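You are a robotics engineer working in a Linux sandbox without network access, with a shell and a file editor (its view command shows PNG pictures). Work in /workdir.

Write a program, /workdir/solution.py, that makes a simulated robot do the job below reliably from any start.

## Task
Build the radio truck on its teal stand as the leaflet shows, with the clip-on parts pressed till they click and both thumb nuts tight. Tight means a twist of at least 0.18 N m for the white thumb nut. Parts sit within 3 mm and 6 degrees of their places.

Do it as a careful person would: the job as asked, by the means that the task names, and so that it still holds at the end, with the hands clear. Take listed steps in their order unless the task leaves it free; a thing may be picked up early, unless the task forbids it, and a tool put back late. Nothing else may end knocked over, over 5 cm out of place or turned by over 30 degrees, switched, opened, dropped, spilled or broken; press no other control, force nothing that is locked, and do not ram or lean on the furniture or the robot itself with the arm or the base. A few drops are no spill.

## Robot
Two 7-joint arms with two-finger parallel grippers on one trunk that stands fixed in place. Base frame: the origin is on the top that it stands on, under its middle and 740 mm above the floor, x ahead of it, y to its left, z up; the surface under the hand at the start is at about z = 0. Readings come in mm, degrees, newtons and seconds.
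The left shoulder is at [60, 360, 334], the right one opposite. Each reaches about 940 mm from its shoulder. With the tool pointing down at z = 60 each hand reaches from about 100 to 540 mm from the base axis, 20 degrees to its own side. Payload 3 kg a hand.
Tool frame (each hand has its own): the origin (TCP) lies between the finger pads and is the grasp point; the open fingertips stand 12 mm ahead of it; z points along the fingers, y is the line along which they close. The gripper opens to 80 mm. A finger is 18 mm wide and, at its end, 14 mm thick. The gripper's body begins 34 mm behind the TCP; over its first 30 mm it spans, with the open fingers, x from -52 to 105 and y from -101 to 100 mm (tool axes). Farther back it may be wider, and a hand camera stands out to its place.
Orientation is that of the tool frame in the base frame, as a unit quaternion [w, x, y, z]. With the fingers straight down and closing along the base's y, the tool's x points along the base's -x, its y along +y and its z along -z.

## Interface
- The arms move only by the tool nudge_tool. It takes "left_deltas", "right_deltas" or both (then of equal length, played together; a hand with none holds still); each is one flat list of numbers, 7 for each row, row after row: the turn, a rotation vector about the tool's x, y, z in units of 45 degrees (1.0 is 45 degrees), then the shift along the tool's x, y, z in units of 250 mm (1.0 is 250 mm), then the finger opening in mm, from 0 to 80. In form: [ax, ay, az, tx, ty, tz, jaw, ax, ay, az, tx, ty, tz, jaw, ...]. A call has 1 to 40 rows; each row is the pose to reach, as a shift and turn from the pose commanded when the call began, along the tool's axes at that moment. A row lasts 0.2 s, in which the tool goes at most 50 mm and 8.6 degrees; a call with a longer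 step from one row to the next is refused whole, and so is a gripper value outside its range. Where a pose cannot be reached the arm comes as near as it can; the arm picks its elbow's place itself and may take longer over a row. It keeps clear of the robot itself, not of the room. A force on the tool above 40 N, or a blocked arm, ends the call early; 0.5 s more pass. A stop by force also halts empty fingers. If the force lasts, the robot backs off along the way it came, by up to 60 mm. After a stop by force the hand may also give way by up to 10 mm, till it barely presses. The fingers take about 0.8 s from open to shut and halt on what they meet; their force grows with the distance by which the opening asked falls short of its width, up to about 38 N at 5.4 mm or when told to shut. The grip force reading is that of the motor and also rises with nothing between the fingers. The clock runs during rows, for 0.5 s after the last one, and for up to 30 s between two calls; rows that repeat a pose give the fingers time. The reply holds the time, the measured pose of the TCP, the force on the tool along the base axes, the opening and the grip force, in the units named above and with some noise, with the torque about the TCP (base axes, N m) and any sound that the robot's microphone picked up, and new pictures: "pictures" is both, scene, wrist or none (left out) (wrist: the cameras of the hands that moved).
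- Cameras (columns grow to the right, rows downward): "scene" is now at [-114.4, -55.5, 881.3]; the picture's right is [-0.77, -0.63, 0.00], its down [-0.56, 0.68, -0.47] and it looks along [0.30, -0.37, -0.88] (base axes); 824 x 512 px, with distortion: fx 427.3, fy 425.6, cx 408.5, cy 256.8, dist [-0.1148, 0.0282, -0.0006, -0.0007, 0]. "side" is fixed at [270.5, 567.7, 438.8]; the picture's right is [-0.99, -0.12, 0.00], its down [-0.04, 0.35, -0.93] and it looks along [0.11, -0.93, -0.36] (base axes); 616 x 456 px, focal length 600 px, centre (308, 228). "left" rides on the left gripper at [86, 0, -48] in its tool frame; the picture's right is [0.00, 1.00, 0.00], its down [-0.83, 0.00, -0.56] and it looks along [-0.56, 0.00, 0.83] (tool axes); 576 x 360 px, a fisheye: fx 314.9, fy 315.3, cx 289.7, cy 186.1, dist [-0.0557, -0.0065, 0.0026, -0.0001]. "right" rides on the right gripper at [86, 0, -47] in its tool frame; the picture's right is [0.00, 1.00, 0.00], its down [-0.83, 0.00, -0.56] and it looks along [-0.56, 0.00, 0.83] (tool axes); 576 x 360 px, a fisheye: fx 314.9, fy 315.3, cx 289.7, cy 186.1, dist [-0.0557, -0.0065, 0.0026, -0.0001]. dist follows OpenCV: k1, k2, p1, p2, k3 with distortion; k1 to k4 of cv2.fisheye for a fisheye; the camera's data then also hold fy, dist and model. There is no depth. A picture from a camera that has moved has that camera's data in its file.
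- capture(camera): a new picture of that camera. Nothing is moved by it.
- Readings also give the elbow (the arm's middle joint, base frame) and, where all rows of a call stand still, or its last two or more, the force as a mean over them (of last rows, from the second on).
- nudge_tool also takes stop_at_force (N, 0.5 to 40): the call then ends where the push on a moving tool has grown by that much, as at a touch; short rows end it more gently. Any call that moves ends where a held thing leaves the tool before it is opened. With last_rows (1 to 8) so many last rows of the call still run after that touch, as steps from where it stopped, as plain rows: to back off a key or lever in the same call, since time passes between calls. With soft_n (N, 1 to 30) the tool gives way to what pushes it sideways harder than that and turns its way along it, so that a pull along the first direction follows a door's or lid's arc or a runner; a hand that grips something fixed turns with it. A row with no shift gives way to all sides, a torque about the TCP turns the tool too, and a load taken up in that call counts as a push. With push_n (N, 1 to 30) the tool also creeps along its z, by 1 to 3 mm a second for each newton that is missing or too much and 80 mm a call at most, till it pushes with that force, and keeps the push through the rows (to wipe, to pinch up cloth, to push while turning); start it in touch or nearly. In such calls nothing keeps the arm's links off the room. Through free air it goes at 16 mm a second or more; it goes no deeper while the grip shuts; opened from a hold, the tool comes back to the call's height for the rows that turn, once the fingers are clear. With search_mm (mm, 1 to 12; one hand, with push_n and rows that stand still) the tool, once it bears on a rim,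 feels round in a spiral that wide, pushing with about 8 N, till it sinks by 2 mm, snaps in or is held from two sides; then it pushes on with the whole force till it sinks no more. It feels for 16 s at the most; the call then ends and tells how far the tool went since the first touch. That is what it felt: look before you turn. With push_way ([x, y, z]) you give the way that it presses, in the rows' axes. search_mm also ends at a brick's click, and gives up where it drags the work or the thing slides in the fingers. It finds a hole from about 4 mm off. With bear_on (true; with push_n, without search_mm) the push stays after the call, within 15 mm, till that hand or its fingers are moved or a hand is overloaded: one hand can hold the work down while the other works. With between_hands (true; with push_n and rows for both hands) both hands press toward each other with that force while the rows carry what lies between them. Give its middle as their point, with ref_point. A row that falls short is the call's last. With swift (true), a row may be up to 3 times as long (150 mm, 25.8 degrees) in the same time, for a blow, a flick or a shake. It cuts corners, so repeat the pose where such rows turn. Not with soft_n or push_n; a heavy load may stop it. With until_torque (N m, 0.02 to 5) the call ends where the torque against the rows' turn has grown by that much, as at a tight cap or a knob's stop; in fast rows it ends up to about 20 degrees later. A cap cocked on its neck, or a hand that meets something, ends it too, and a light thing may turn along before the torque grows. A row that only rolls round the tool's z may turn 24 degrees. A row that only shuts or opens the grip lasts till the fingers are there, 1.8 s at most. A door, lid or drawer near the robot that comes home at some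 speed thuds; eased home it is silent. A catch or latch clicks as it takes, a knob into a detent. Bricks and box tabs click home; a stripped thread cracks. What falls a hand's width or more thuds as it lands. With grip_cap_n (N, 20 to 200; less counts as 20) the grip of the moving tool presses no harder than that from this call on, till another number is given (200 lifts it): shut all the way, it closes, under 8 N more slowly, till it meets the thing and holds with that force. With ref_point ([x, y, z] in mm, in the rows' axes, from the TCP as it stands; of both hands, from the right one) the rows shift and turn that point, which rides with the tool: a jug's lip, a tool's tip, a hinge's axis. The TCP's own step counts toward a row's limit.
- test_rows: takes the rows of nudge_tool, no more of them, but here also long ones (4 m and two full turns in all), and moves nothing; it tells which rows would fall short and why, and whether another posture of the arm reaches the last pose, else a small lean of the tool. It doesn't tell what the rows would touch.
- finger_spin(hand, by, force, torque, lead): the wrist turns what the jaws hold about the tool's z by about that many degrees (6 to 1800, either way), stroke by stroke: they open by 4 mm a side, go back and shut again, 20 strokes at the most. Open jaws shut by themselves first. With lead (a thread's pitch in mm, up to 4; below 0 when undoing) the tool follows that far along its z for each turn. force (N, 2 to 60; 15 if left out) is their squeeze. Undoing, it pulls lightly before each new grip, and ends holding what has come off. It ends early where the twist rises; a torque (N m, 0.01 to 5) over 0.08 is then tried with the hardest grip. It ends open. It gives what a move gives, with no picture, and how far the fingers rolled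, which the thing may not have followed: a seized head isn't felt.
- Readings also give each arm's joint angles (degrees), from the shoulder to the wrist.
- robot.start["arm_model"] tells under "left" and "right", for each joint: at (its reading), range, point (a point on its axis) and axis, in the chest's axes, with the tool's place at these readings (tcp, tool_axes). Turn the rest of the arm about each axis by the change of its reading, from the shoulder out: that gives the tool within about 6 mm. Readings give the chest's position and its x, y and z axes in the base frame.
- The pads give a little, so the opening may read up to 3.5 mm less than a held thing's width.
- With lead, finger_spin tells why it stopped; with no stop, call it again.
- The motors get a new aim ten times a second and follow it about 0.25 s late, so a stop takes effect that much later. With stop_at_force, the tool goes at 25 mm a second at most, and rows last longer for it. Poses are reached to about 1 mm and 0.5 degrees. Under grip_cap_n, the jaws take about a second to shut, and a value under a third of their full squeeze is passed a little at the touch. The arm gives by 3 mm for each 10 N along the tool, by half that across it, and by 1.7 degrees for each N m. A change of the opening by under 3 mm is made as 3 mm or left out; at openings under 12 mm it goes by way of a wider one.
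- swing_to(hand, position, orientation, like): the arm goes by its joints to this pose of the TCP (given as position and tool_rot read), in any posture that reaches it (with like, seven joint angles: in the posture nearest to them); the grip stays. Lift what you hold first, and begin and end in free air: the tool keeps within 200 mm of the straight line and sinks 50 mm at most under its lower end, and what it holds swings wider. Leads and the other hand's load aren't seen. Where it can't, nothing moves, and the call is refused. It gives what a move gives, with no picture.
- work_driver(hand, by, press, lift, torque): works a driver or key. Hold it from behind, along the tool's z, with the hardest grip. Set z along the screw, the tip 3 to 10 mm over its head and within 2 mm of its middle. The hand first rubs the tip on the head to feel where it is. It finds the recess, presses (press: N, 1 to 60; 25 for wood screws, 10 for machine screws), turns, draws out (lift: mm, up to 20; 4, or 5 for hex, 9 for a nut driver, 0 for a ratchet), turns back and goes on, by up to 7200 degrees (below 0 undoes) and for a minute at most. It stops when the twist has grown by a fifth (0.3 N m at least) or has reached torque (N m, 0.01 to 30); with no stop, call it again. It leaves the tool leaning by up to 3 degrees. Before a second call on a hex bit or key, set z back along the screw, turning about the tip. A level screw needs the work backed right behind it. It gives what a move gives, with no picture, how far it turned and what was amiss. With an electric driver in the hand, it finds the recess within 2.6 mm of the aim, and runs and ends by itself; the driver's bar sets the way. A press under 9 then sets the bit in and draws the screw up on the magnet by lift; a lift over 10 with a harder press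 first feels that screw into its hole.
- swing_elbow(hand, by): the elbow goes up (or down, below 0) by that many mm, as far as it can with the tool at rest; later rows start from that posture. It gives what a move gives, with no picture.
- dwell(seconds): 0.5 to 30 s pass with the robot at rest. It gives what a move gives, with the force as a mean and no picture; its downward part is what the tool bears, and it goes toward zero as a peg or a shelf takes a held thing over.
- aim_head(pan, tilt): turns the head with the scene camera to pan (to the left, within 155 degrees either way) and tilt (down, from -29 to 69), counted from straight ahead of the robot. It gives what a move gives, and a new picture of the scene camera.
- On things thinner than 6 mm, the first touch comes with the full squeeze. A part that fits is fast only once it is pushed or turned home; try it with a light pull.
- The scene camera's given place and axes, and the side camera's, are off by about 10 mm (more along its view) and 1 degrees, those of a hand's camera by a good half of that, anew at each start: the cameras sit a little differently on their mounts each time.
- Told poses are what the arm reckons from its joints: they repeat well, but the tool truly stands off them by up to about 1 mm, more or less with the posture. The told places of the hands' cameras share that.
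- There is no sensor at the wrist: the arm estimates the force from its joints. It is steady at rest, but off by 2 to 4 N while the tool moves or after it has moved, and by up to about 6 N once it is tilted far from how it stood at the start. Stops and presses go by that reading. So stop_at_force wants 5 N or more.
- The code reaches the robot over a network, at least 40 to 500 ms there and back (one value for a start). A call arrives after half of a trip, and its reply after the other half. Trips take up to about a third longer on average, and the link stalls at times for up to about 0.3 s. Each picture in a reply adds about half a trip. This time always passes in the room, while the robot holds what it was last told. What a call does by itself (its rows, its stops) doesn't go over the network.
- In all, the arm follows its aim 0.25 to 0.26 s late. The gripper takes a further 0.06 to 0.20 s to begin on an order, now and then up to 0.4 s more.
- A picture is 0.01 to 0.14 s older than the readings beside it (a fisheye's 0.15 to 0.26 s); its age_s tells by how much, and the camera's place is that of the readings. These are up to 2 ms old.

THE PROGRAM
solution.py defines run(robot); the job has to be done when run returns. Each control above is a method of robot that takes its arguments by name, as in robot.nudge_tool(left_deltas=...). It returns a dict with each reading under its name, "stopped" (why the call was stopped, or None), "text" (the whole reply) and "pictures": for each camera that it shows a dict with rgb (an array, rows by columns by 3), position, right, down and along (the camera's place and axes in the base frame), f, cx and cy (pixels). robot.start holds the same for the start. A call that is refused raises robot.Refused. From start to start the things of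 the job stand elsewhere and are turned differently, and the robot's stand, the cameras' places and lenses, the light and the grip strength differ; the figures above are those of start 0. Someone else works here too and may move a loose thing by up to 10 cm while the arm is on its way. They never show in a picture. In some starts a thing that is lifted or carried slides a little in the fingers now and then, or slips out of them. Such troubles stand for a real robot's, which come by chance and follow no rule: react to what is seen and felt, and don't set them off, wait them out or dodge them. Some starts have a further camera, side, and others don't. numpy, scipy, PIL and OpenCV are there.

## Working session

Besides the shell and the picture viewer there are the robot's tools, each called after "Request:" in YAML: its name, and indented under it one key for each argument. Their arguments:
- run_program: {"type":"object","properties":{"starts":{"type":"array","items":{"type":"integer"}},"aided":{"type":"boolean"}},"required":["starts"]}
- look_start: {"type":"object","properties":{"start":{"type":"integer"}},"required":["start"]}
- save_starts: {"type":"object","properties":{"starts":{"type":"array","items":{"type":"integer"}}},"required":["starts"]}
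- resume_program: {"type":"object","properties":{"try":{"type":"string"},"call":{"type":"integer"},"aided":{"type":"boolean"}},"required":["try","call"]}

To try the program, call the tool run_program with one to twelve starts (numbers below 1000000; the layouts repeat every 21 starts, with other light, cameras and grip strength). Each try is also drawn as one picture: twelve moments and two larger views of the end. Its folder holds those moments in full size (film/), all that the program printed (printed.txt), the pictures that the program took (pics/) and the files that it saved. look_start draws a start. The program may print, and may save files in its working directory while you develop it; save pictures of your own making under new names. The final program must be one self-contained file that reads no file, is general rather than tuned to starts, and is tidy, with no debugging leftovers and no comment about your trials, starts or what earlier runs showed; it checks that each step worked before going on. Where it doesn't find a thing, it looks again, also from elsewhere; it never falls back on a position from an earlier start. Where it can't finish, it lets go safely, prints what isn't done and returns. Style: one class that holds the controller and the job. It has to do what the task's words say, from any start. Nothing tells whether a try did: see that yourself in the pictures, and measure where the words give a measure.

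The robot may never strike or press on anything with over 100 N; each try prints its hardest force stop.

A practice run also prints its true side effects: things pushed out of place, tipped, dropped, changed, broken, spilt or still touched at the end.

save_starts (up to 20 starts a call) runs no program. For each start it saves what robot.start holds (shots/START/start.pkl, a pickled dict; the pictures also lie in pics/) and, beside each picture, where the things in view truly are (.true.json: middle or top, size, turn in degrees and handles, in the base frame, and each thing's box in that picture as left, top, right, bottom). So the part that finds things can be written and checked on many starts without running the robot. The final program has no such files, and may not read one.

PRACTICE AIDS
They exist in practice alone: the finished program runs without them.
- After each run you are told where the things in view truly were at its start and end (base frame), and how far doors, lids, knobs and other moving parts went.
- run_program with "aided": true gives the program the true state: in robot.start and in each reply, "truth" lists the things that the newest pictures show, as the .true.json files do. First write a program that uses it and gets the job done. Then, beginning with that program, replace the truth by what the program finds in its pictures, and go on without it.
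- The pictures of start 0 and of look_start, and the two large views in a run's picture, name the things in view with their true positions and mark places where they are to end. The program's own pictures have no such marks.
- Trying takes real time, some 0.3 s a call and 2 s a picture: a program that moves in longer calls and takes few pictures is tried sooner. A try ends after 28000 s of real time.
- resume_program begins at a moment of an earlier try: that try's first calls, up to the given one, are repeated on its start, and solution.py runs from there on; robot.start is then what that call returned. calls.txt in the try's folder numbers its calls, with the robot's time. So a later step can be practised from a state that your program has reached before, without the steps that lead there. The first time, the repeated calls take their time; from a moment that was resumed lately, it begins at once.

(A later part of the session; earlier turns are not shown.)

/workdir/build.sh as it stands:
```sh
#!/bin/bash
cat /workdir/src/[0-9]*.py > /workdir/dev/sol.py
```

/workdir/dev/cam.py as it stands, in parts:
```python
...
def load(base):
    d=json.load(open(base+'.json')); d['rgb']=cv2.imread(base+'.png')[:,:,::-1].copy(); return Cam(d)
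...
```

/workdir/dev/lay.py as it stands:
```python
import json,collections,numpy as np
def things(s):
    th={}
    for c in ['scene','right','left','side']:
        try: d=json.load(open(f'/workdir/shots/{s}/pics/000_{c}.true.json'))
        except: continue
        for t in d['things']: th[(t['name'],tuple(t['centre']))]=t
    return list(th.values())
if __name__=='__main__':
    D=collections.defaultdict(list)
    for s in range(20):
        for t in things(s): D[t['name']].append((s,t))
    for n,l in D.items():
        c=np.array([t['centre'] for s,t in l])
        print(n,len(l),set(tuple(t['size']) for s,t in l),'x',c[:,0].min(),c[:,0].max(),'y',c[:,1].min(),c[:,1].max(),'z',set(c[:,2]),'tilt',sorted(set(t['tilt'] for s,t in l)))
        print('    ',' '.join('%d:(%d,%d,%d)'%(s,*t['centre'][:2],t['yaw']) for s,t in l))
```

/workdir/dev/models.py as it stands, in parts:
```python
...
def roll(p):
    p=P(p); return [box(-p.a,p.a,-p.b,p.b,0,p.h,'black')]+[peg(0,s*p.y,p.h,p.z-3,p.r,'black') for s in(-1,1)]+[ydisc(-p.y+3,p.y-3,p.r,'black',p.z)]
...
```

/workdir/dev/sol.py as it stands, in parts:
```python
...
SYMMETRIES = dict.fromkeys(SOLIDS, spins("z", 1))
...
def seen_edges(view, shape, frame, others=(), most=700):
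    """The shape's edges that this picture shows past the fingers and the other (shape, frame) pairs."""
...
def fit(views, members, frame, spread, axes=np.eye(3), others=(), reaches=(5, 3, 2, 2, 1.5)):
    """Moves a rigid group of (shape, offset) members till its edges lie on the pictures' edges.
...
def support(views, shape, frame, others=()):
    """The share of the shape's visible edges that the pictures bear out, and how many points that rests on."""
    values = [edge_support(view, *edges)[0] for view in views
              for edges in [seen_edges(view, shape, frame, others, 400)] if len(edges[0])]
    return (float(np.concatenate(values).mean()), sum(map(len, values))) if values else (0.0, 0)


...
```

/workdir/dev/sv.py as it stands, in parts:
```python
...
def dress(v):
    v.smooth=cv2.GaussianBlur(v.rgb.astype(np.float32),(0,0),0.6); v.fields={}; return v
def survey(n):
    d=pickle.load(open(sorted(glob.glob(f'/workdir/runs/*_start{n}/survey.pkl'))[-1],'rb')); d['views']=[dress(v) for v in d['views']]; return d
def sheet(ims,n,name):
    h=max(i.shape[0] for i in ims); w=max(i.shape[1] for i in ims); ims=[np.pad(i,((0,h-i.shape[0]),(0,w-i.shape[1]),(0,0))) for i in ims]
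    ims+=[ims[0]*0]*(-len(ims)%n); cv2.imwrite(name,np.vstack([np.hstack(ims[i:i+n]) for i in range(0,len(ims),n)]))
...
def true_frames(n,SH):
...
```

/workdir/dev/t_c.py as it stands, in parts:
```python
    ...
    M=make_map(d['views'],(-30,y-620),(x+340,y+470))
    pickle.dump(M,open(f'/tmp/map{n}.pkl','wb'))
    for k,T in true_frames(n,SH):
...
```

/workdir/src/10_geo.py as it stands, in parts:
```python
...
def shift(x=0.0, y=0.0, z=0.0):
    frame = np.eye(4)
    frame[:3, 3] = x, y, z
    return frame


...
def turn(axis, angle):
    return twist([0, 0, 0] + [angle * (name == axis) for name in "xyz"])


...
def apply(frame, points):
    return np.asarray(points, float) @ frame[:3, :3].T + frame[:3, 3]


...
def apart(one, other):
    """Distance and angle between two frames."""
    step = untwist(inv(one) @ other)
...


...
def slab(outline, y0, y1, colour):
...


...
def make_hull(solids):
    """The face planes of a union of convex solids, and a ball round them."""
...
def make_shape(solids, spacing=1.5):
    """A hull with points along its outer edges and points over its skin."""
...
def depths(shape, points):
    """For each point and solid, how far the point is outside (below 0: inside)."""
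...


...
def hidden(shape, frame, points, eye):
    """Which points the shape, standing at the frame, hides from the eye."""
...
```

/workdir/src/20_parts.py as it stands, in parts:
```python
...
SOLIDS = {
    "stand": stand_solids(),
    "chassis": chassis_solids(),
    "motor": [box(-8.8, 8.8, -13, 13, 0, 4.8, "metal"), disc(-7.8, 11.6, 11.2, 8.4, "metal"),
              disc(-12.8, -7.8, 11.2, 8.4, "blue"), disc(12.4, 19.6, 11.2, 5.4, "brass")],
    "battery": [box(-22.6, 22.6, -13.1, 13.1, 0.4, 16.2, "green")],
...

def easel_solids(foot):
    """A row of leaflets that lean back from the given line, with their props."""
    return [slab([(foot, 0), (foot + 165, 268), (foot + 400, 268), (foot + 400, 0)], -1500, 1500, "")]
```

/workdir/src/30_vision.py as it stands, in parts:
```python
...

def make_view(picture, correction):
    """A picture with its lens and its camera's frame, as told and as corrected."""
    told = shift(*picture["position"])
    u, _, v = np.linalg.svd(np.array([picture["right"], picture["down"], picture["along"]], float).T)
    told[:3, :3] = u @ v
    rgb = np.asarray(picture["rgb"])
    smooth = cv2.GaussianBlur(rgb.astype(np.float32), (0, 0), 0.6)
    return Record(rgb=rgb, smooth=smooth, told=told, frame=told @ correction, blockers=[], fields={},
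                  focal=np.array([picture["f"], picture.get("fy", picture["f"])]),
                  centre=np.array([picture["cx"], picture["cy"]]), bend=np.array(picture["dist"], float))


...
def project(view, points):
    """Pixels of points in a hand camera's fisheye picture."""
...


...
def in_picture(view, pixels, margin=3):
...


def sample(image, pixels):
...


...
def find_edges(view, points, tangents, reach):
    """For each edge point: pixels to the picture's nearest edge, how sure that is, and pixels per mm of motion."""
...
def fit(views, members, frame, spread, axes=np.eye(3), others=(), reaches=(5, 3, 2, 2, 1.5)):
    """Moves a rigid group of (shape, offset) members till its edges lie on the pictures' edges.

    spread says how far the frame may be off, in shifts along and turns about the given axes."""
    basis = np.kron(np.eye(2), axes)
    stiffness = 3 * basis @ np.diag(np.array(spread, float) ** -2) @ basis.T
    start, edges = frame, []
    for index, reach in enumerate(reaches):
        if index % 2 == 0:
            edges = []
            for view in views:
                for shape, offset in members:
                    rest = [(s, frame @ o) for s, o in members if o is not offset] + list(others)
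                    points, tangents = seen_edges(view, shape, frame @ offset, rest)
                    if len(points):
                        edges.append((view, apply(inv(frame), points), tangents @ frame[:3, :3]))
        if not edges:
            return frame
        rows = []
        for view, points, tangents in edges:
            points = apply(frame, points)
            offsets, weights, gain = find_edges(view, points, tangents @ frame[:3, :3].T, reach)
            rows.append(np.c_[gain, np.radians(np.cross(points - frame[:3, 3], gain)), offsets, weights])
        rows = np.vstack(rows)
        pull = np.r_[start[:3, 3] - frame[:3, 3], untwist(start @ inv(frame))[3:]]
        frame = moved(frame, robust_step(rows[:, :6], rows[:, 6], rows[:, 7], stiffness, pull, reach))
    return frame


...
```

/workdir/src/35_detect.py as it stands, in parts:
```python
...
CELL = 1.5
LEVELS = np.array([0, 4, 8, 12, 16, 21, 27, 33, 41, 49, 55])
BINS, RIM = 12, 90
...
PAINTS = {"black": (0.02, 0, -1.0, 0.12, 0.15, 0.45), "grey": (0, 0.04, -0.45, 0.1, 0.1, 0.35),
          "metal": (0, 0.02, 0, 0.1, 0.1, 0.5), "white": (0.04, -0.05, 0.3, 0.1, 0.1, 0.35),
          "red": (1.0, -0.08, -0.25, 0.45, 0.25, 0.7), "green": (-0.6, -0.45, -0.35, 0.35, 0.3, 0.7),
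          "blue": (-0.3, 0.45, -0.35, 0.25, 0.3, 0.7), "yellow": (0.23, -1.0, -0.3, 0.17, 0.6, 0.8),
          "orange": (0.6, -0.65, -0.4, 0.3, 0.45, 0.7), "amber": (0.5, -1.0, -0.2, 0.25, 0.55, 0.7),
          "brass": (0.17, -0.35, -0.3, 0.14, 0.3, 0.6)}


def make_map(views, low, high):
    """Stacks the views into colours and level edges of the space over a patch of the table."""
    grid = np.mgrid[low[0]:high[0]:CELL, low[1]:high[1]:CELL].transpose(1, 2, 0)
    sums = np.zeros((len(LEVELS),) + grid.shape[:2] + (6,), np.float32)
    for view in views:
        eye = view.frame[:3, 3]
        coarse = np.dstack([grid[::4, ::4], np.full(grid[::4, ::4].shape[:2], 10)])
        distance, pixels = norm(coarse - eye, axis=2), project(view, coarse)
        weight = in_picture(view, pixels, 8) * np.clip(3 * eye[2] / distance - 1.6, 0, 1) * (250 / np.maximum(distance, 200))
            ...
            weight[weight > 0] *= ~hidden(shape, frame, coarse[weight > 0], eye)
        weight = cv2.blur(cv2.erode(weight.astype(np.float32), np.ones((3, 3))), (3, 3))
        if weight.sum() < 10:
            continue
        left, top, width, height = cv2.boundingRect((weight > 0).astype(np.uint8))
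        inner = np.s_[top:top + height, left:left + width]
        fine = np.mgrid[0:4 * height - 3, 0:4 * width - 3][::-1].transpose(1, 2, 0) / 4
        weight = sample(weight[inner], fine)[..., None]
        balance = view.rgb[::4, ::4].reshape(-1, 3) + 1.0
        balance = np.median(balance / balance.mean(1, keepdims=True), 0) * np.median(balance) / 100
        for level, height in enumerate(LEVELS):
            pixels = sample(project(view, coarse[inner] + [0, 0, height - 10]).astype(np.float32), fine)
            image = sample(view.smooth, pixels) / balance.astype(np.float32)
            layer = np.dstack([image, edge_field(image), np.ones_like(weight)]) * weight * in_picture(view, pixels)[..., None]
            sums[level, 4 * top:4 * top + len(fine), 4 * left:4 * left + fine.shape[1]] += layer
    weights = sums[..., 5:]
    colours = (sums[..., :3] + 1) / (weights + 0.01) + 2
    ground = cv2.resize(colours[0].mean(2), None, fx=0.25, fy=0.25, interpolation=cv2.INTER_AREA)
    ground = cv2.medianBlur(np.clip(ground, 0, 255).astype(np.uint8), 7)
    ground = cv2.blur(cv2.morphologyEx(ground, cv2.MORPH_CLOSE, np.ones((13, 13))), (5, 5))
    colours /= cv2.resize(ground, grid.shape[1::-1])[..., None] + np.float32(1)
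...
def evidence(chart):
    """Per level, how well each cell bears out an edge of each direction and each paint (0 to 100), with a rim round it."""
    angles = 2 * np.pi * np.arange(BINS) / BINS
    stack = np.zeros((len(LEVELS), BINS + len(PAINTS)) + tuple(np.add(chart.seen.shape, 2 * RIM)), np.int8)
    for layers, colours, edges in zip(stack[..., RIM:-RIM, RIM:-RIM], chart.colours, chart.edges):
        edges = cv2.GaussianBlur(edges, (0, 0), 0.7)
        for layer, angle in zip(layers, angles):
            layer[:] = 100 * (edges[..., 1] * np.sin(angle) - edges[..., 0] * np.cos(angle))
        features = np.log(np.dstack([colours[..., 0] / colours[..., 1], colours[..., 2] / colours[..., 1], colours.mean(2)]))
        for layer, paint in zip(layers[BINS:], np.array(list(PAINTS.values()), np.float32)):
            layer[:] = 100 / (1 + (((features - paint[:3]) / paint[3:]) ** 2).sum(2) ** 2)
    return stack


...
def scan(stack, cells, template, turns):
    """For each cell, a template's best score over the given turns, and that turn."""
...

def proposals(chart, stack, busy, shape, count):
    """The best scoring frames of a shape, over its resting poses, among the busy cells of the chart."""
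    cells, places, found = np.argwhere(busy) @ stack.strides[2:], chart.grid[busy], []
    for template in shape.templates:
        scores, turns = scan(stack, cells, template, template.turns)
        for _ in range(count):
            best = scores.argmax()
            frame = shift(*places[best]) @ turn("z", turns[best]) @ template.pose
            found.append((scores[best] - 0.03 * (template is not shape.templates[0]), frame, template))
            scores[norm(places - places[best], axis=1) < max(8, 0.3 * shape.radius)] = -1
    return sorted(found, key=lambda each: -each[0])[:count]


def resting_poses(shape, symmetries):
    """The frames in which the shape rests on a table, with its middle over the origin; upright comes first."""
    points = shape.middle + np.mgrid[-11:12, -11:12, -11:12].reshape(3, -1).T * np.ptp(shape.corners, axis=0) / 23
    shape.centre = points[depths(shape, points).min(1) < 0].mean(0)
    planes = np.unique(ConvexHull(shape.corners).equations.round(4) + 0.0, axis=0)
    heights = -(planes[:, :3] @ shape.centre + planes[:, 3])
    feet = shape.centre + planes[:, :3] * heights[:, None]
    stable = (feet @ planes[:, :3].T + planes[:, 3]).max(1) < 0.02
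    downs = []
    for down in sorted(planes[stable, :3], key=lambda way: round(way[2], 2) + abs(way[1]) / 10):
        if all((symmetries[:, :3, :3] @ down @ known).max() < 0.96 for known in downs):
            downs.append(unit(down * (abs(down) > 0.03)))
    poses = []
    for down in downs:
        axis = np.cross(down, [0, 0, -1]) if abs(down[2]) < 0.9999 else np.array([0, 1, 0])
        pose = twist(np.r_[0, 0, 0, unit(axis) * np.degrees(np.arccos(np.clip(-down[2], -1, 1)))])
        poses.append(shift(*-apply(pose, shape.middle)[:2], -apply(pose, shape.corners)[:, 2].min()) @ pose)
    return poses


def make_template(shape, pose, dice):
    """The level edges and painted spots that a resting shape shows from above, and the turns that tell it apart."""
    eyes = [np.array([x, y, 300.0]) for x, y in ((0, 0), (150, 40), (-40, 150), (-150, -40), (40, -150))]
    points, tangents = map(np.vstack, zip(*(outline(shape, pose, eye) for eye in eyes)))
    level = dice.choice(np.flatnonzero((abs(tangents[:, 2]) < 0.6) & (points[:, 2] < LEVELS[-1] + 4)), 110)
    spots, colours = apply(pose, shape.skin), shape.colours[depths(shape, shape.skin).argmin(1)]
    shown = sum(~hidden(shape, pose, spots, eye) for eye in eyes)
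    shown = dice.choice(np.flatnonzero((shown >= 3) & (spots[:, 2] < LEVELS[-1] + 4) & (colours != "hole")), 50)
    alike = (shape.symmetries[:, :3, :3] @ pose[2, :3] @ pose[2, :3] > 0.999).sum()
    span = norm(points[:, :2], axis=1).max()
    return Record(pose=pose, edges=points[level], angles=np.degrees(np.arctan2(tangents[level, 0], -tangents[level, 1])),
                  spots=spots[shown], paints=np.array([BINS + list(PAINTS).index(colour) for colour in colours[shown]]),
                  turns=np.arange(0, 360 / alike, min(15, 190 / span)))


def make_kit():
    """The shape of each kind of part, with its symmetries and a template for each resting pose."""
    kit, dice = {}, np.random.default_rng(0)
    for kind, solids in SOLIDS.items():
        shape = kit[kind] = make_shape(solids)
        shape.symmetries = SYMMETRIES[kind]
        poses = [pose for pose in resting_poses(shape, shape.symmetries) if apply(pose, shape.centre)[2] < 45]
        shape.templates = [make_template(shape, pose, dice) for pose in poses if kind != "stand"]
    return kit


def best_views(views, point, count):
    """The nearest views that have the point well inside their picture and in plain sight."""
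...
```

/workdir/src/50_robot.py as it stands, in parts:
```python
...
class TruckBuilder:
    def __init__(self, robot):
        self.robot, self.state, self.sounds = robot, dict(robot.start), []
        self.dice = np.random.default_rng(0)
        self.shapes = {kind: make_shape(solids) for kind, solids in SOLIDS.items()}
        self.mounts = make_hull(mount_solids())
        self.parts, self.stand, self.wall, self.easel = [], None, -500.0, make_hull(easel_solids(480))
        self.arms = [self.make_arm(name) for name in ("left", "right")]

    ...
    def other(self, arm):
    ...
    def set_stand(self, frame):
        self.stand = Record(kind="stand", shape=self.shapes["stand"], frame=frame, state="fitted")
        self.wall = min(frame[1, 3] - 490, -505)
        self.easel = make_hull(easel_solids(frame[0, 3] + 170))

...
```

```bash
cd /workdir; python3 - <<'E'
s=open('src/35_detect.py').read()
s=s.replace('''"brass": (0.17, -0.35, -0.3, 0.14, 0.3, 0.6)}''','''"brass": (0.17, -0.35, -0.3, 0.14, 0.3, 0.6), "paper": (0.07, -0.08, 0.1, 0.07, 0.07, 0.6)}
# Large and plainly coloured parts are found first, so that small grey ones are not mistaken for bits of them.
FINDING_ORDER = ("body", "chassis", "cab", "geared axle", "plain axle", "spare wheel", "roll bar", "battery", "receiver",
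                 "seat", "nut", "aerial", "beacon", "bumper", "bull bar", "motor", "exhaust")''')
s=s.replace('''    shown = dice.choice(np.flatnonzero((shown >= 3) & (spots[:, 2] < LEVELS[-1] + 4) & (colours != "hole")), 50)
''','''    shown = np.flatnonzero((shown >= 3) & (spots[:, 2] < LEVELS[-1] + 4) & (colours != "hole"))
    odds = (colours[shown, None] == colours[shown]).sum(1) ** -0.6
    shown = shown[np.searchsorted(np.cumsum(odds), (np.arange(40) + 0.5) / 40 * odds.sum())]
''')
a=s.index('def proposals'); b=s.index('def resting_poses')
s=s[:a]+'''def proposals(chart, stack, busy, shape, count):
    """The best scoring frames of a shape in each of its resting poses, among the busy cells of the chart."""
    paint, size = np.bincount(shape.templates[0].paints).argmax(), int(shape.radius / CELL / 1.5) | 1
    share = cv2.blur(stack[1:8, paint, RIM:-RIM, RIM:-RIM].max(0).astype(np.float32), (size, size))
    busy = busy & (share > (12 if shape.radius < 100 else 25) * (shape.colours[0] != "metal" or shape.radius < 45) - 1)
    cells, places, found = np.argwhere(busy) @ stack.strides[2:], chart.grid[busy], []
    for template in shape.templates if len(cells) else ():
        scores, turns = scan(stack, cells, template, template.turns)
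        for _ in range(count):
            best = scores.argmax()
            found.append((scores[best], shift(*places[best]) @ turn("z", turns[best]) @ template.pose))
            scores[norm(places - places[best], axis=1) < max(6, 0.3 * shape.radius)] = -1
    return sorted(found, key=lambda each: -each[0])


def footprint(chart, shape, frame, margin):
    mask = np.zeros(chart.seen.shape, np.uint8)
    cells = ((apply(frame, shape.skin)[:, :2] - chart.low) / CELL).round().astype(int)
    mask[tuple(cells[((cells >= 0) & (cells < mask.shape)).all(1)].T)] = 1
    return cv2.distanceTransform(1 - mask, cv2.DIST_L2, 3) * CELL <= margin


def overlap(shape, frame, others):
    """The largest share of a shape that lies well inside one of the others."""
    points = apply(frame, shape.skin[::3])
    return max([(depths(other, apply(inv(place), points)).min(1) < -1.5).mean() for other, place in others
                if norm(apply(place, other.middle) - apply(frame, shape.middle)) < other.radius + shape.radius] + [0])


def settle(views, shape, frame, others):
    """Fits a resting shape to the pictures; where it leans on one of the others, it may be raised and tilted."""
    middle = shift(*apply(frame, shape.middle))
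    members = [(shape, inv(middle) @ frame)]
    flat = shift(z=-apply(frame, shape.corners)[:, 2].min()) @ frame
    leans = overlap(shape, shift(z=-2) @ flat, others) > 0 or abs(flat[2, 3] - frame[2, 3]) > 2
    spread = (3, 3, 3, 5, 5, 4) if leans else (3, 3, 0.5, 0.4, 0.4, 4)
    return fit(views, members, middle, spread, others=others) @ members[0][1]


def find_parts(chart, views, kit, kinds, others, allowed, upright):
    """Yields (kind, frame, merit) for those of the kinds that the chart shows, given the (shape, frame) pairs known.

    upright is the merit granted to a part for standing the right way up."""
    stack, others = evidence(chart), list(others)
    strength = cv2.blur(norm(chart.edges[1:6], axis=3).max(0), (5, 5))
    busy = allowed & (chart.seen > 0.1) & (cv2.dilate(strength, np.ones((17, 17))) > 0.25)
    busy[1::2], busy[:, 1::2] = False, False
    for shape, frame in others:
        if shape is not kit["stand"]:
            busy &= ~footprint(chart, shape, frame, 3)
    for kind in sorted(kinds, key=FINDING_ORDER.index):
        shape, options = kit[kind], []
        ranked = [(score + upright * (frame[2, 2] > 0.99), frame) for score, frame in proposals(chart, stack, busy, shape, 3)]
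        for score, frame in sorted(ranked, key=lambda each: -each[0])[:7]:
            near = best_views(views, apply(frame, shape.middle), 6)
            if near and score > 0.3:
                frame = settle(near, shape, frame, others)
                if overlap(shape, frame, others) < 0.03:
                    options.append((score + support(near, shape, frame, others)[0], frame))
        merit, frame = max(options, key=lambda each: each[0], default=(0, None))
        if merit > 0.62:
            others.append((shape, frame))
            busy &= ~footprint(chart, shape, frame, 6)
            yield kind, frame, merit


def long_lines(chart, axis, length):
    """Where the chart has a long straight edge on the table whose normal is the given axis."""
    strength = np.maximum(chart.edges[0, ..., 0] * (2 * axis - 1), 0)
    strength = cv2.dilate(strength, np.ones((3, 1) if axis == 0 else (1, 3)))
    size = int(length / CELL) | 1
    return cv2.blur(strength, (size, 1) if axis == 0 else (1, size))


def find_wall(chart, nearest):
    """The y of the crease between the table and the wall on the right, or None."""
    ys = chart.grid[0, :, 1]
    seen = chart.seen > 0.3
    profile = (long_lines(chart, 1, 10) * seen).sum(0) / (seen.sum(0) + 60) * (ys < nearest)
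    return ys[profile > 0.6 * profile.max()].max() + 3 if profile.max() > 0.25 else None


def find_easels(chart, nearest):
    """The foot's x and the span in y of each leaflet."""
    feature = np.log(chart.colours[0, ..., 0] / chart.colours[0, ..., 2])
    paper = cv2.blur(((feature > 0.07) & (feature < 0.35)).astype(np.float32), (21, 5))
    feet = (long_lines(chart, 0, 30) > 0.25) & (np.roll(paper, -5, 0) > 0.45) & (chart.grid[..., 0] > nearest)
    feet = cv2.morphologyEx(feet.astype(np.uint8), cv2.MORPH_CLOSE, np.ones((1, 41)))
    count, labels = cv2.connectedComponents(feet)
    found = []
    for label in range(1, count):
        xs, ys = chart.grid[labels == label].T
        ends = ys.min() - 4, ys.max() + (4 if ys.max() < chart.grid[0, -1, 1] - 30 else 600)
        if np.ptp(ys) > (200 if ends[1] - ends[0] < 600 else 30):
            found.append((np.percentile(xs, 5), *ends))
    return found


'''+s[b:]
s=s.replace("    busy = busy & (share > (12 if shape.radius < 100 else 25) * (shape.colours[0] != \"metal\" or shape.radius < 45) - 1)\n","    busy = busy & (cv2.dilate(share, np.ones((size, size))) > 15)\n")
open('src/35_detect.py','w').write(s)
s=open('src/20_parts.py').read()
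a=s.index('def easel_solids')
s=s[:a]+'''def make_easels(feet):
    """Leaflets that lean back from their feet (x, and the span in y), with their props."""
    return make_hull([slab([(x, 0), (x + 165, 268), (x + 400, 268), (x + 400, 0)], y0, y1, "") for x, y0, y1 in feet])
'''
open('src/20_parts.py','w').write(s)
s=open('src/50_robot.py').read()
s=s.replace("make_hull(easel_solids(480))","make_easels([(480, -1500, 1500)])").replace("make_hull(easel_solids(frame[0, 3] + 170))","make_easels([(frame[0, 3] + 170, -1500, 1500)])")
s=s.replace("self.shapes = {kind: make_shape(solids) for kind, solids in SOLIDS.items()}","self.kit = make_kit()").replace("self.shapes[","self.kit[")
open('src/50_robot.py','w').write(s)
E
./build.sh; cat > dev/t_d.py <<'E'
from sv import *
import sys
K=make_kit()
for n in map(int,sys.argv[1:]):
    d=survey(n); TF=true_frames(n,K); St=d['stand'][0]; x,y=St[:2,3]
    M=make_map(d['views'],(-30,y-620),(x+340,y+470)) if 0 else pickle.load(open(f'/tmp/map{n}.pkl','rb'))
    t=time.time(); w=find_wall(M,y-450); E=find_easels(M,x+150); print(n,'wall',w and round(w-y),'easels',[np.round(np.subtract(e,[x,y,y])).tolist() for e in E])
    P=np.dstack([M.grid,np.full(M.seen.shape,5.)]); ok=(depths(make_easels(E),P.reshape(-1,3)).min(1).reshape(P.shape[:2])>0)&(P[...,1]>w)
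    out=[]
    for k,T,m in find_parts(M,d['views'],K,list(FINDING_ORDER)+['nut','beacon'],[(K['stand'],St)],ok,0.1):
        sh=K[k]; c=apply(T,sh.middle); tr=[min((apart(T@s,Tt) for s in sh.symmetries),key=lambda a:a[0]+a[1]) for kk,Tt in TF if kk==k]
        tr=min(tr) if tr else None; who=min(TF,key=lambda a:norm(apply(a[1],K[a[0]].middle)-c))
        out.append('%s %.2f %s'%(k[:7],m,('' if tr[0]<3 and tr[1]<9 else 'BAD %s %.0f %.0f'%(who[0][:5],*tr)) if tr else (int(c[0]),int(c[1]),round(float(T[2,2]),1))))
    print('  ',len(out),'%.0fs'%(time.time()-t),'|'.join(out),flush=True)
E
cd dev; (python3 t_d.py 0 2 3 4 5 > /tmp/a.txt &  python3 t_d.py 6 7 13 16 > /tmp/b.txt; wait); cat /tmp/a.txt /tmp/b.txt
```

```text
0 wall -538 easels [[189.0, 390.0, 1069.0], [193.0, -219.0, 203.0], [235.0, 406.0, 1069.0]]
   19 49s body 1.56 |chassis 1.03 |cab 1.42 (451, -483, 1.0)|geared  1.16 |plain a 1.18 |spare w 1.40 |roll ba 1.19 |battery 1.32 |receive 1.34 |seat 1.26 |nut 1.48 |nut 1.46 |aerial 0.72 BAD nut 271 7|beacon 1.33 (189, -447, 1.0)|beacon 0.98 (432, -159, -1.0)|bumper 1.31 |bull ba 1.06 |motor 0.83 |exhaust 0.73 BAD exhau 4 7
2 wall -539 easels [[197.0, -111.0, 322.0], [191.0, 384.0, 1069.0], [223.0, 406.0, 1069.0], [253.0, 416.0, 1069.0], [326.0, 405.0, 1069.0]]
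   19 51s body 1.51 |chassis 1.14 |cab 0.73 (331, -138, -1.0)|geared  1.27 |plain a 1.16 |spare w 1.38 |roll ba 1.38 |battery 1.44 |receive 1.17 |seat 1.22 |nut 1.53 |nut 1.42 |aerial 1.09 |beacon 1.51 (401, 29, 1.0)|beacon 1.30 (120, 184, 1.0)|bumper 1.30 |bull ba 1.21 |motor 0.85 |exhaust 0.65 BAD exhau 38 97
3 wall -538 easels [[191.0, 385.0, 1069.0], [197.0, -273.0, 159.0], [223.0, 406.0, 1069.0], [250.0, 415.0, 1069.0], [301.0, -213.0, -1.0]]
   19 45s body 1.54 |chassis 1.07 |cab 0.79 (434, -332, -1.0)|geared  1.28 |plain a 1.37 |spare w 1.63 |roll ba 1.38 |battery 1.56 |receive 1.34 |seat 1.45 |nut 1.77 |nut 1.68 |aerial 1.30 |beacon 1.52 (219, 88, 1.0)|beacon 1.50 (243, -7, 1.0)|bumper 1.12 |bull ba 1.15 |motor 0.84 |exhaust 0.78 BAD exhau 8 3
4 wall -539 easels [[187.0, 387.0, 1069.0], [200.0, -280.0, 149.0], [214.0, 411.0, 1069.0], [236.0, 411.0, 1069.0]]
   19 45s body 1.55 |chassis 1.08 |cab 1.26 (455, -482, 1.0)|geared  1.23 |plain a 1.26 |spare w 1.44 |roll ba 1.04 BAD roll  59 179|battery 1.31 |receive 1.25 |seat 1.36 |nut 1.68 |nut 1.51 |aerial 0.79 BAD recei 224 5|beacon 1.32 (393, -212, 1.0)|beacon 1.08 (394, -39, 1.0)|bumper 1.17 |bull ba 1.09 |motor 1.05 |exhaust 0.86 
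5 wall -534 easels [[187.0, 387.0, 1069.0], [195.0, -162.0, 266.0], [201.0, 411.0, 1069.0], [210.0, 418.0, 1069.0], [222.0, 418.0, 1069.0], [252.0, 426.0, 1069.0]]
   19 43s body 1.07 BAD body 32 180|chassis 0.98 BAD chass 17 180|cab 1.29 (448, -584, 1.0)|geared  1.03 |plain a 1.11 |spare w 1.38 |roll ba 1.15 |battery 1.39 |receive 1.28 |seat 1.17 |nut 1.35 |nut 1.15 |aerial 0.99 |beacon 1.32 (419, -57, 1.0)|beacon 1.21 (481, -218, 1.0)|bumper 1.26 |bull ba 1.06 |motor 0.81 |exhaust 0.77 
6 wall -539 easels [[189.0, 386.0, 1069.0], [207.0, -237.0, 190.0], [203.0, 408.0, 1069.0], [218.0, 424.0, 1069.0], [230.0, 414.0, 1069.0], [264.0, 422.0, 1069.0], [320.0, -124.0, 122.0]]
   19 45s body 1.50 |chassis 1.11 |cab 1.16 (510, -577, 1.0)|geared  1.28 BAD plain 453 94|plain a 1.23 BAD geare 456 86|spare w 1.62 |roll ba 1.32 |battery 1.48 |receive 1.34 |seat 1.20 |nut 1.54 |nut 1.39 |aerial 1.19 |beacon 1.57 (179, -205, 1.0)|beacon 1.20 (219, -386, 1.0)|bumper 1.50 |bull ba 0.99 |motor 0.79 |exhaust 0.87 
7 wall -538 easels [[190.0, 387.0, 1069.0], [208.0, -188.0, 245.0], [221.0, 409.0, 1069.0], [248.0, 418.0, 1069.0]]
   19 47s body 1.58 |chassis 1.07 |cab 1.19 (597, -390, 1.0)|geared  1.23 |plain a 1.25 |spare w 1.53 |roll ba 1.49 |battery 1.43 |receive 1.36 |seat 1.40 |nut 1.65 |nut 1.62 |aerial 0.83 BAD batte 175 3|beacon 1.29 (23, -207, 1.0)|beacon 1.07 (504, 93, 1.0)|bumper 1.02 |bull ba 1.13 |motor 0.84 |exhaust 0.82 BAD exhau 6 13
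13 wall -536 easels [[191.0, 386.0, 1069.0], [200.0, -174.0, 252.0], [213.0, 418.0, 1069.0], [224.0, 417.0, 1069.0], [233.0, 420.0, 1069.0], [251.0, 422.0, 1069.0]]
   19 51s body 0.97 BAD body 3 3|chassis 1.00 |cab 1.15 (320, -241, 1.0)|geared  1.06 BAD plain 346 83|plain a 1.07 BAD geare 344 83|spare w 1.52 |roll ba 1.34 |battery 1.23 |receive 1.32 BAD recei 16 180|seat 1.35 |nut 1.66 |nut 1.42 |aerial 1.12 |beacon 1.55 (232, -106, 1.0)|beacon 1.43 (399, -299, 1.0)|bumper 1.19 BAD bumpe 12 180|bull ba 1.12 |motor 0.88 |exhaust 0.71 
16 wall -539 easels [[185.0, -228.0, 197.0], [188.0, 390.0, 1069.0], [214.0, 434.0, 1069.0], [233.0, 429.0, 1069.0]]
   19 50s body 1.53 |chassis 1.04 |cab 1.39 (454, -663, 1.0)|geared  1.24 |plain a 1.20 |spare w 1.45 |roll ba 1.36 |battery 1.42 |receive 1.27 |seat 1.27 |nut 1.60 |nut 1.52 |aerial 1.09 |beacon 1.54 (212, -69, 1.0)|beacon 1.40 (428, -231, 1.0)|bumper 1.26 |bull ba 1.07 |motor 0.97 |exhaust 0.84 
```

```bash
cd /workdir/dev; cat > t_e.py <<'E'
from sv import *
import sys
K=make_kit(); ims=[]
for n,k,c in ((3,'cab',(450,-345)),(5,'body',(286,-488)),(13,'body',(334,-428)),(2,'cab',(500,-420)),(2,'exhaust',(276,-9)),(13,'bumper',(473,-283)),(7,'aerial',(505,93)),(4,'roll bar',(269,-336))):
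    M=pickle.load(open(f'/tmp/map{n}.pkl','rb')); i=((np.array(c)-M.low)/CELL).astype(int); r=90 if k in('body','cab') else 45
    sl=np.s_[max(0,i[0]-r):i[0]+r,max(0,i[1]-r):i[1]+r]; row=[]
    for l in ((3,9) if k=='cab' else (3,7) if k=='body' else (2,4)):
        row+=[np.clip(M.colours[l][sl][::-1,::-1,::-1]*150,0,255).astype(np.uint8),np.dstack([np.clip(norm(M.edges[l][sl],axis=2)*300,0,255).astype(np.uint8)[::-1,::-1]]*3)]
    ims+=[cv2.resize(x,(200,200)) for x in row]
sheet(ims,8,'../m1.png')
E
python3 t_e.py
```

```text
(no output)
```

View /workdir/m1.png

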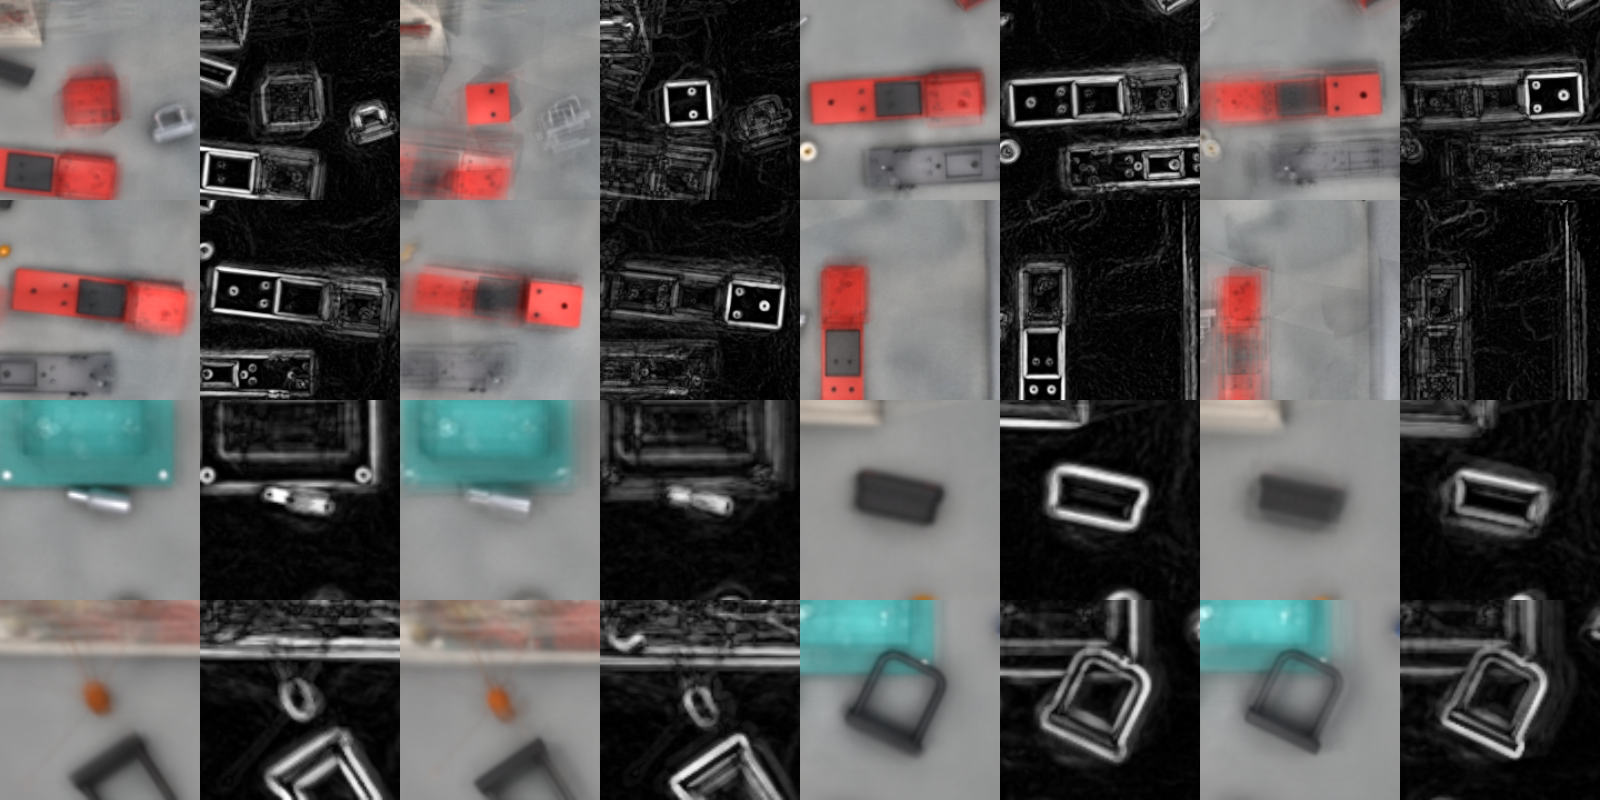

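```bash
cd /workdir; python3 - <<'E'
s=open('src/35_detect.py').read()
s=s.replace('''        balance = view.rgb[::4, ::4].reshape(-1, 3) + 1.0
        balance = np.median(balance / balance.mean(1, keepdims=True), 0) * np.median(balance) / 100
''','')
s=s.replace("image = sample(view.smooth, pixels) / balance.astype(np.float32)","image = sample(view.smooth, pixels) * (100 / view.grey)")
a=s.index("        features = np.log(np.dstack"); b=s.index("    return stack\n")
s=s[:a]+'''        features = hues(colours)
        for layer, paint in zip(layers[BINS:], PAINTS.values()):
            layer[:] = 100 * likeness(features, np.float32(paint))
        layers[BINS + list(PAINTS).index("metal")] *= abs(features[..., 2]) > 0.09
'''+s[b:]
s=s.replace('''def make_map''','''def hues(colours):
    red, green, blue = np.moveaxis(colours, -1, 0)
    return np.log(np.stack([red / green, blue / green, (red + green + blue) / 3], -1))


def likeness(features, paints):
    return 1 / (1 + (((features - paints[..., :3]) / paints[..., 3:]) ** 2).sum(-1) ** 2)


def paint_support(views, shape, frame, others=()):
    """How well the pictures show each of the shape's paints where it should be (0 to 1)."""
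    spots, marks = apply(frame, shape.spots), []
    for view in views:
        shown = np.flatnonzero(in_picture(view, project(view, spots)))
        for blocker in [(shape, frame), *view.blockers, *others]:
            shown = shown[~hidden(*blocker, spots[shown], view.frame[:3, 3])]
        if len(shown):
            features = hues((sample(view.smooth, project(view, spots[shown])) + 2) / view.grey)
            paints = np.array(list(PAINTS.values()))[shape.paints[shown]] * [1, 1, 1, 1.2, 1.2, 2]
            marks += zip(shape.paints[shown], likeness(features, paints))
    paints, values = np.reshape(marks, (-1, 2)).T
    counts = np.bincount(paints.astype(int))
    weights = np.minimum(counts, 8) / np.maximum(counts, 1)
    return float(weights[paints.astype(int)] @ values / max(1, weights @ counts))


def make_map''')
s=s.replace('''    spots, colours = apply(pose, shape.skin), shape.colours[depths(shape, shape.skin).argmin(1)]
    shown = sum(~hidden(shape, pose, spots, eye) for eye in eyes)
    shown = np.flatnonzero((shown >= 3) & (spots[:, 2] < LEVELS[-1] + 4) & (colours != "hole"))
    odds = (colours[shown, None] == colours[shown]).sum(1) ** -0.6
    shown = shown[np.searchsorted(np.cumsum(odds), (np.arange(40) + 0.5) / 40 * odds.sum())]
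''','''    spots = apply(pose, shape.spots)
    shown = np.flatnonzero((sum(~hidden(shape, pose, spots, eye) for eye in eyes) >= 3) & (spots[:, 2] < LEVELS[-1] + 4))
    shown = shown[np.linspace(0, len(shown) - 1, 40).astype(int)]
''')
s=s.replace("paints=np.array([BINS + list(PAINTS).index(colour) for colour in colours[shown]]),","paints=BINS + shape.paints[shown],")
s=s.replace('''        shape.symmetries = SYMMETRIES[kind]
''','''        shape.symmetries = SYMMETRIES[kind]
        inside = depths(shape, shape.skin)
        colours = shape.colours[np.where(inside < 0.01, np.arange(len(solids)), -1).argmax(1)]
        groups = [dice.permutation(np.flatnonzero(colours == paint)) for paint in PAINTS]
        groups = [group[:int(6 * len(group) ** 0.5)] for group in groups]
        shape.spots, shape.paints = shape.skin[np.concatenate(groups)], np.repeat(range(len(PAINTS)), list(map(len, groups)))
''')
s=s.replace(''', "paper": (0.07, -0.08, 0.1, 0.07, 0.07, 0.6)}''',''', "teal": (-0.7, 0, -0.2, 0.45, 0.15, 0.7)}''')
s=s.replace('''    strength = cv2.blur(norm(chart.edges[1:6], axis=3).max(0), (5, 5))
    busy = allowed & (chart.seen > 0.1) & (cv2.dilate(strength, np.ones((17, 17))) > 0.25)
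''','''    strength = cv2.dilate(cv2.blur(norm(chart.edges[1:7], axis=3).max(0), (5, 5)), np.ones((17, 17)))
    busy = allowed & (chart.seen > 0.1) & ((strength > 0.25) | (norm(hues(chart.colours[3]), axis=2) > 0.3))
''')
s=s.replace('''        ranked = [(score + upright * (frame[2, 2] > 0.99), frame) for score, frame in proposals(chart, stack, busy, shape, 3)]
        for score, frame in sorted(ranked, key=lambda each: -each[0])[:7]:
''','''        ranked = [(score + upright * (frame[2, 2] > 0.99), frame) for score, frame in proposals(chart, stack, busy, shape, 5)]
        for score, frame in sorted(ranked, key=lambda each: -each[0])[:10]:
''')
s=s.replace('''                    options.append((score + support(near, shape, frame, others)[0], frame))
''','''                    merit = support(near, shape, frame, others)[0] + 0.5 * paint_support(near, shape, frame, others)
                    options.append((merit + 0.6 * score, frame))
''')
s=s.replace('''            busy &= ~footprint(chart, shape, frame, 6)
''','''            busy &= ~footprint(chart, shape, frame, 6)
            stack[:, :, RIM:-RIM, RIM:-RIM] *= ~footprint(chart, shape, frame, 2)
''')
open('src/35_detect.py','w').write(s)
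s=open('src/30_vision.py').read()
s=s.replace('''    return Record(rgb=rgb, smooth=smooth, told=told, frame=told @ correction, blockers=[], fields={},
''','''    return Record(rgb=rgb, smooth=smooth, grey=grey_of(rgb), told=told, frame=told @ correction, blockers=[], fields={},
''')
s=s.replace('''def make_view''','''def grey_of(rgb):
    """The colour that the grey table has in a picture."""
    pixels = rgb[::4, ::4].reshape(-1, 3) + np.float32(1)
    shares = pixels / pixels.mean(1, keepdims=True)
    plain = np.ptp(shares, axis=1) <= max(0.45, np.percentile(np.ptp(shares, axis=1), 20))
    return np.median(shares[plain], 0) * np.median(pixels[plain])


def make_view''')
s=s.replace('''            offsets, weights, gain = find_edges(view, points, tangents @ frame[:3, :3].T, reach)
''','''            zoom = np.clip(230 / norm(points.mean(0) - view.frame[:3, 3]), 1, max(1, reach / 2))
            offsets, weights, gain = find_edges(view, points, tangents @ frame[:3, :3].T, round(2 * reach * zoom) / 2)
''')
open('src/30_vision.py','w').write(s)
E
./build.sh; cd dev; sed -i 's/v.fields={}; return v/v.fields={}; v.grey=grey_of(v.rgb); return v/' sv.py; sed -i "s/; print(n,'wall'.*$//; s/print('  ',len(out)/print(n,len(out)/" t_d.py; (python3 t_d.py 0 2 3 4 5 > /tmp/a.txt &  python3 t_d.py 6 7 13 16 > /tmp/b.txt; wait); cat /tmp/a.txt /tmp/b.txt
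```

```text
0 19 61s body 1.43 |chassis 1.00 BAD chass 8 0|cab 1.30 (451, -483, 1.0)|geared  1.21 |plain a 1.27 |spare w 1.47 |roll ba 1.27 |battery 1.40 |receive 1.42 |seat 1.28 |nut 1.52 |nut 1.50 |aerial 1.05 |beacon 1.33 (189, -447, 1.0)|beacon 1.24 (238, -347, 1.0)|bumper 1.36 |bull ba 1.14 |motor 0.93 |exhaust 0.91 BAD exhau 346 179
2 19 62s body 1.33 |chassis 1.23 |cab 1.03 (325, -140, 1.0)|geared  1.32 |plain a 1.26 |spare w 1.40 |roll ba 1.48 |battery 1.44 |receive 1.29 |seat 1.21 |nut 1.51 |nut 1.40 |aerial 1.10 |beacon 1.42 (401, 29, 1.0)|beacon 1.24 (120, 184, 1.0)|bumper 1.34 BAD bumpe 12 180|bull ba 1.31 |motor 0.89 |exhaust 0.93 BAD roll  502 108
3 19 61s body 1.39 |chassis 1.10 |cab 1.09 (445, -335, 1.0)|geared  1.36 |plain a 1.38 |spare w 1.69 |roll ba 1.46 |battery 1.56 |receive 1.42 |seat 1.46 |nut 1.77 |nut 1.70 |aerial 1.35 |beacon 1.43 (219, 88, 1.0)|beacon 1.41 (243, -7, 1.0)|bumper 1.20 BAD bumpe 12 180|bull ba 1.20 |motor 0.93 |exhaust 1.08 BAD plain 739 126
4 19 61s body 1.42 |chassis 1.14 |cab 1.13 (455, -482, 1.0)|geared  1.32 |plain a 1.36 |spare w 1.52 |roll ba 1.06 BAD roll  59 179|battery 1.31 |receive 1.35 |seat 1.35 |nut 1.65 |nut 1.52 |aerial 1.24 |beacon 1.34 (414, -262, 1.0)|beacon 1.28 (393, -212, 1.0)|bumper 1.14 BAD bumpe 13 180|bull ba 1.11 |motor 1.16 |exhaust 1.00 BAD aeria 277 93
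5 19 56s body 1.34 BAD body 28 180|chassis 1.17 |cab 1.14 (448, -584, 1.0)|geared  1.00 |plain a 1.06 |spare w 1.42 |roll ba 1.25 |battery 1.40 |receive 1.33 |seat 1.19 |nut 1.37 |nut 1.14 |aerial 1.02 |beacon 1.28 (419, -57, 1.0)|beacon 1.17 (481, -218, 1.0)|bumper 1.17 |bull ba 1.12 |motor 0.93 |exhaust 0.93 
6 19 60s body 1.40 |chassis 1.24 |cab 1.06 (509, -578, 1.0)|geared  1.33 |plain a 1.42 |spare w 1.72 |roll ba 1.42 |battery 1.49 |receive 1.43 |seat 1.27 |nut 1.55 |nut 1.34 |aerial 1.21 |beacon 1.54 (179, -205, 1.0)|beacon 1.25 (220, -385, -1.0)|bumper 1.39 |bull ba 1.05 |motor 0.77 |exhaust 1.01 
7 19 58s body 1.44 |chassis 1.18 |cab 1.08 (597, -390, 1.0)|geared  1.28 |plain a 1.32 |spare w 1.66 |roll ba 1.57 |battery 1.43 |receive 1.49 |seat 1.41 |nut 1.64 |nut 1.61 |aerial 1.05 |beacon 1.48 (407, -52, 1.0)|beacon 1.27 (23, -207, 1.0)|bumper 0.96 BAD bumpe 12 180|bull ba 1.14 BAD bull  3 3|motor 0.97 |exhaust 1.01 BAD exhau 11 5
13 19 58s body 1.17 BAD body 28 180|chassis 1.02 |cab 0.86 (318, -240, -1.0)|geared  1.14 |plain a 1.16 |spare w 1.55 |roll ba 1.42 |battery 1.26 |receive 1.43 BAD recei 16 180|seat 1.37 |nut 1.64 |nut 1.41 |aerial 1.15 |beacon 1.46 (232, -106, 1.0)|beacon 1.41 (399, -299, 1.0)|bumper 1.30 BAD bumpe 12 180|bull ba 1.15 |motor 1.00 |exhaust 0.91 
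16 19 63s body 1.40 |chassis 1.04 |cab 1.25 (454, -663, 1.0)|geared  1.22 |plain a 1.35 |spare w 1.53 |roll ba 1.43 |battery 1.44 |receive 1.38 |seat 1.25 |nut 1.60 |nut 1.57 |aerial 1.13 |beacon 1.50 (212, -69, 1.0)|beacon 1.33 (428, -231, 1.0)|bumper 1.20 |bull ba 1.20 |motor 1.07 |exhaust 0.94 BAD roll  504 60
```

```bash
cd /workdir/dev; cat > t_e.py <<'E'
from sv import *
import sys, sol
K=make_kit(); ims=[]
def crop(v,sh,T,r=40,s=200):
    c=project(v,apply(T,sh.middle)); im=np.clip(255*(v.rgb[...,::-1]/np.percentile(v.rgb,99))**0.7,0,255).astype(np.uint8)
    k=s/2/r; A=np.array([[k,0,s/2-k*c[0]],[0,k,s/2-k*c[1]]]); im=cv2.warpAffine(im,A,(s,s),flags=cv2.INTER_CUBIC)
    for p in project(v,seen_edges(v,sh,T,most=120)[0])@A[:,:2].T+A[:,2]: cv2.circle(im,(int(p[0]),int(p[1])),1,(255,0,255),-1)
    return im
if __name__=='__main__':
  for n,k in ((5,'body'),(0,'chassis'),(2,'exhaust'),(3,'exhaust'),(7,'exhaust'),(16,'exhaust'),(4,'exhaust')):
    d=survey(n); M=pickle.load(open(f'/tmp/map{n}.pkl','rb')); TF=true_frames(n,K); sh=K[k]; Tt=dict(TF)[k]; c=apply(Tt,sh.middle)
    S=evidence(M); busy=norm(M.grid-c[:2],axis=2)<20; busy[1::2]=0; busy[:,1::2]=0
    vs=best_views(d['views'],c,6); print(n,k,'true: sup %.2f paint %.2f'%(support(vs,sh,Tt)[0],paint_support(vs,sh,Tt)),[round(norm(v.frame[:3,3]-c)) for v in vs])
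    for sc,T in proposals(M,S,busy,sh,2)[:3]:
        T2=settle(vs,sh,T,[]); print('   %.2f'%sc,np.round([norm(apply(T,sh.middle)-c),norm(apply(T2,sh.middle)-c)],1),T2[2,2].round(1),'sup %.2f paint %.2f'%(support(vs,sh,T2)[0],paint_support(vs,sh,T2)))
    if k=='exhaust': ims+=[crop(v,sh,Tt,32) for v in vs]
  sheet(ims,6,'../m1.png')
E
python3 t_e.py
```

```text
5 body true: sup 0.44 paint 0.33 [297, 332, 352, 355, 369, 370]
   0.79 [6.8 6.8] -1.0 sup 0.55 paint 0.63
   0.73 [1.9 2.4] 1.0 sup 0.60 paint 0.31
   0.38 [21.7 21.9] -0.0 sup 0.11 paint 0.39
0 chassis true: sup 0.37 paint 0.73 [301, 305, 350, 353, 387, 436]
   0.53 [8.3 7.7] 1.0 sup 0.23 paint 0.79
   0.41 [18.8 18.8] -0.0 sup 0.08 paint 0.78
   0.41 [17.9 16.9] -0.0 sup 0.04 paint 0.76
2 exhaust true: sup -0.01 paint 0.44 [197, 215, 230, 237, 239, 240]
   0.46 [9.  8.9] -0.0 sup 0.06 paint 0.83
   0.43 [3.7 1.7] 0.0 sup 0.10 paint 0.66
   0.22 [22.4 22.5] -1.0 sup 0.02 paint 0.64
3 exhaust true: sup 0.12 paint 0.95 [329, 344, 349, 362, 363, 370]
   0.52 [6.2 5.9] -0.0 sup 0.19 paint 0.94
   0.50 [1.2 1.5] 0.0 sup 0.21 paint 0.93
   0.34 [22.5 22.5] 1.0 sup -0.06 paint 0.97
7 exhaust true: sup 0.08 paint 0.97 [298, 302, 305, 309, 310, 322]
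   0.55 [8.3 8.8] 0.0 sup 0.18 paint 0.98
   0.52 [1.2 2. ] 0.0 sup 0.18 paint 0.96
   0.41 [16.4 16.5] -1.0 sup -0.01 paint 0.98
16 exhaust true: sup 0.15 paint 0.86 [194, 200, 251, 252, 255, 264]
   0.51 [2.5 2.7] -0.0 sup 0.16 paint 0.88
   0.50 [8.3 8.4] -0.0 sup 0.07 paint 0.84
   0.39 [24.1 25. ] 1.0 sup 0.01 paint 0.89
4 exhaust true: sup 0.20 paint 0.90 [316, 344, 360, 374, 376, 394]
   0.54 [1.6 1.4] -0.0 sup 0.20 paint 0.89
   0.46 [5.2 5.9] -0.0 sup 0.06 paint 0.88
   0.31 [21.4 20.5] -1.0 sup 0.04 paint 0.85
```

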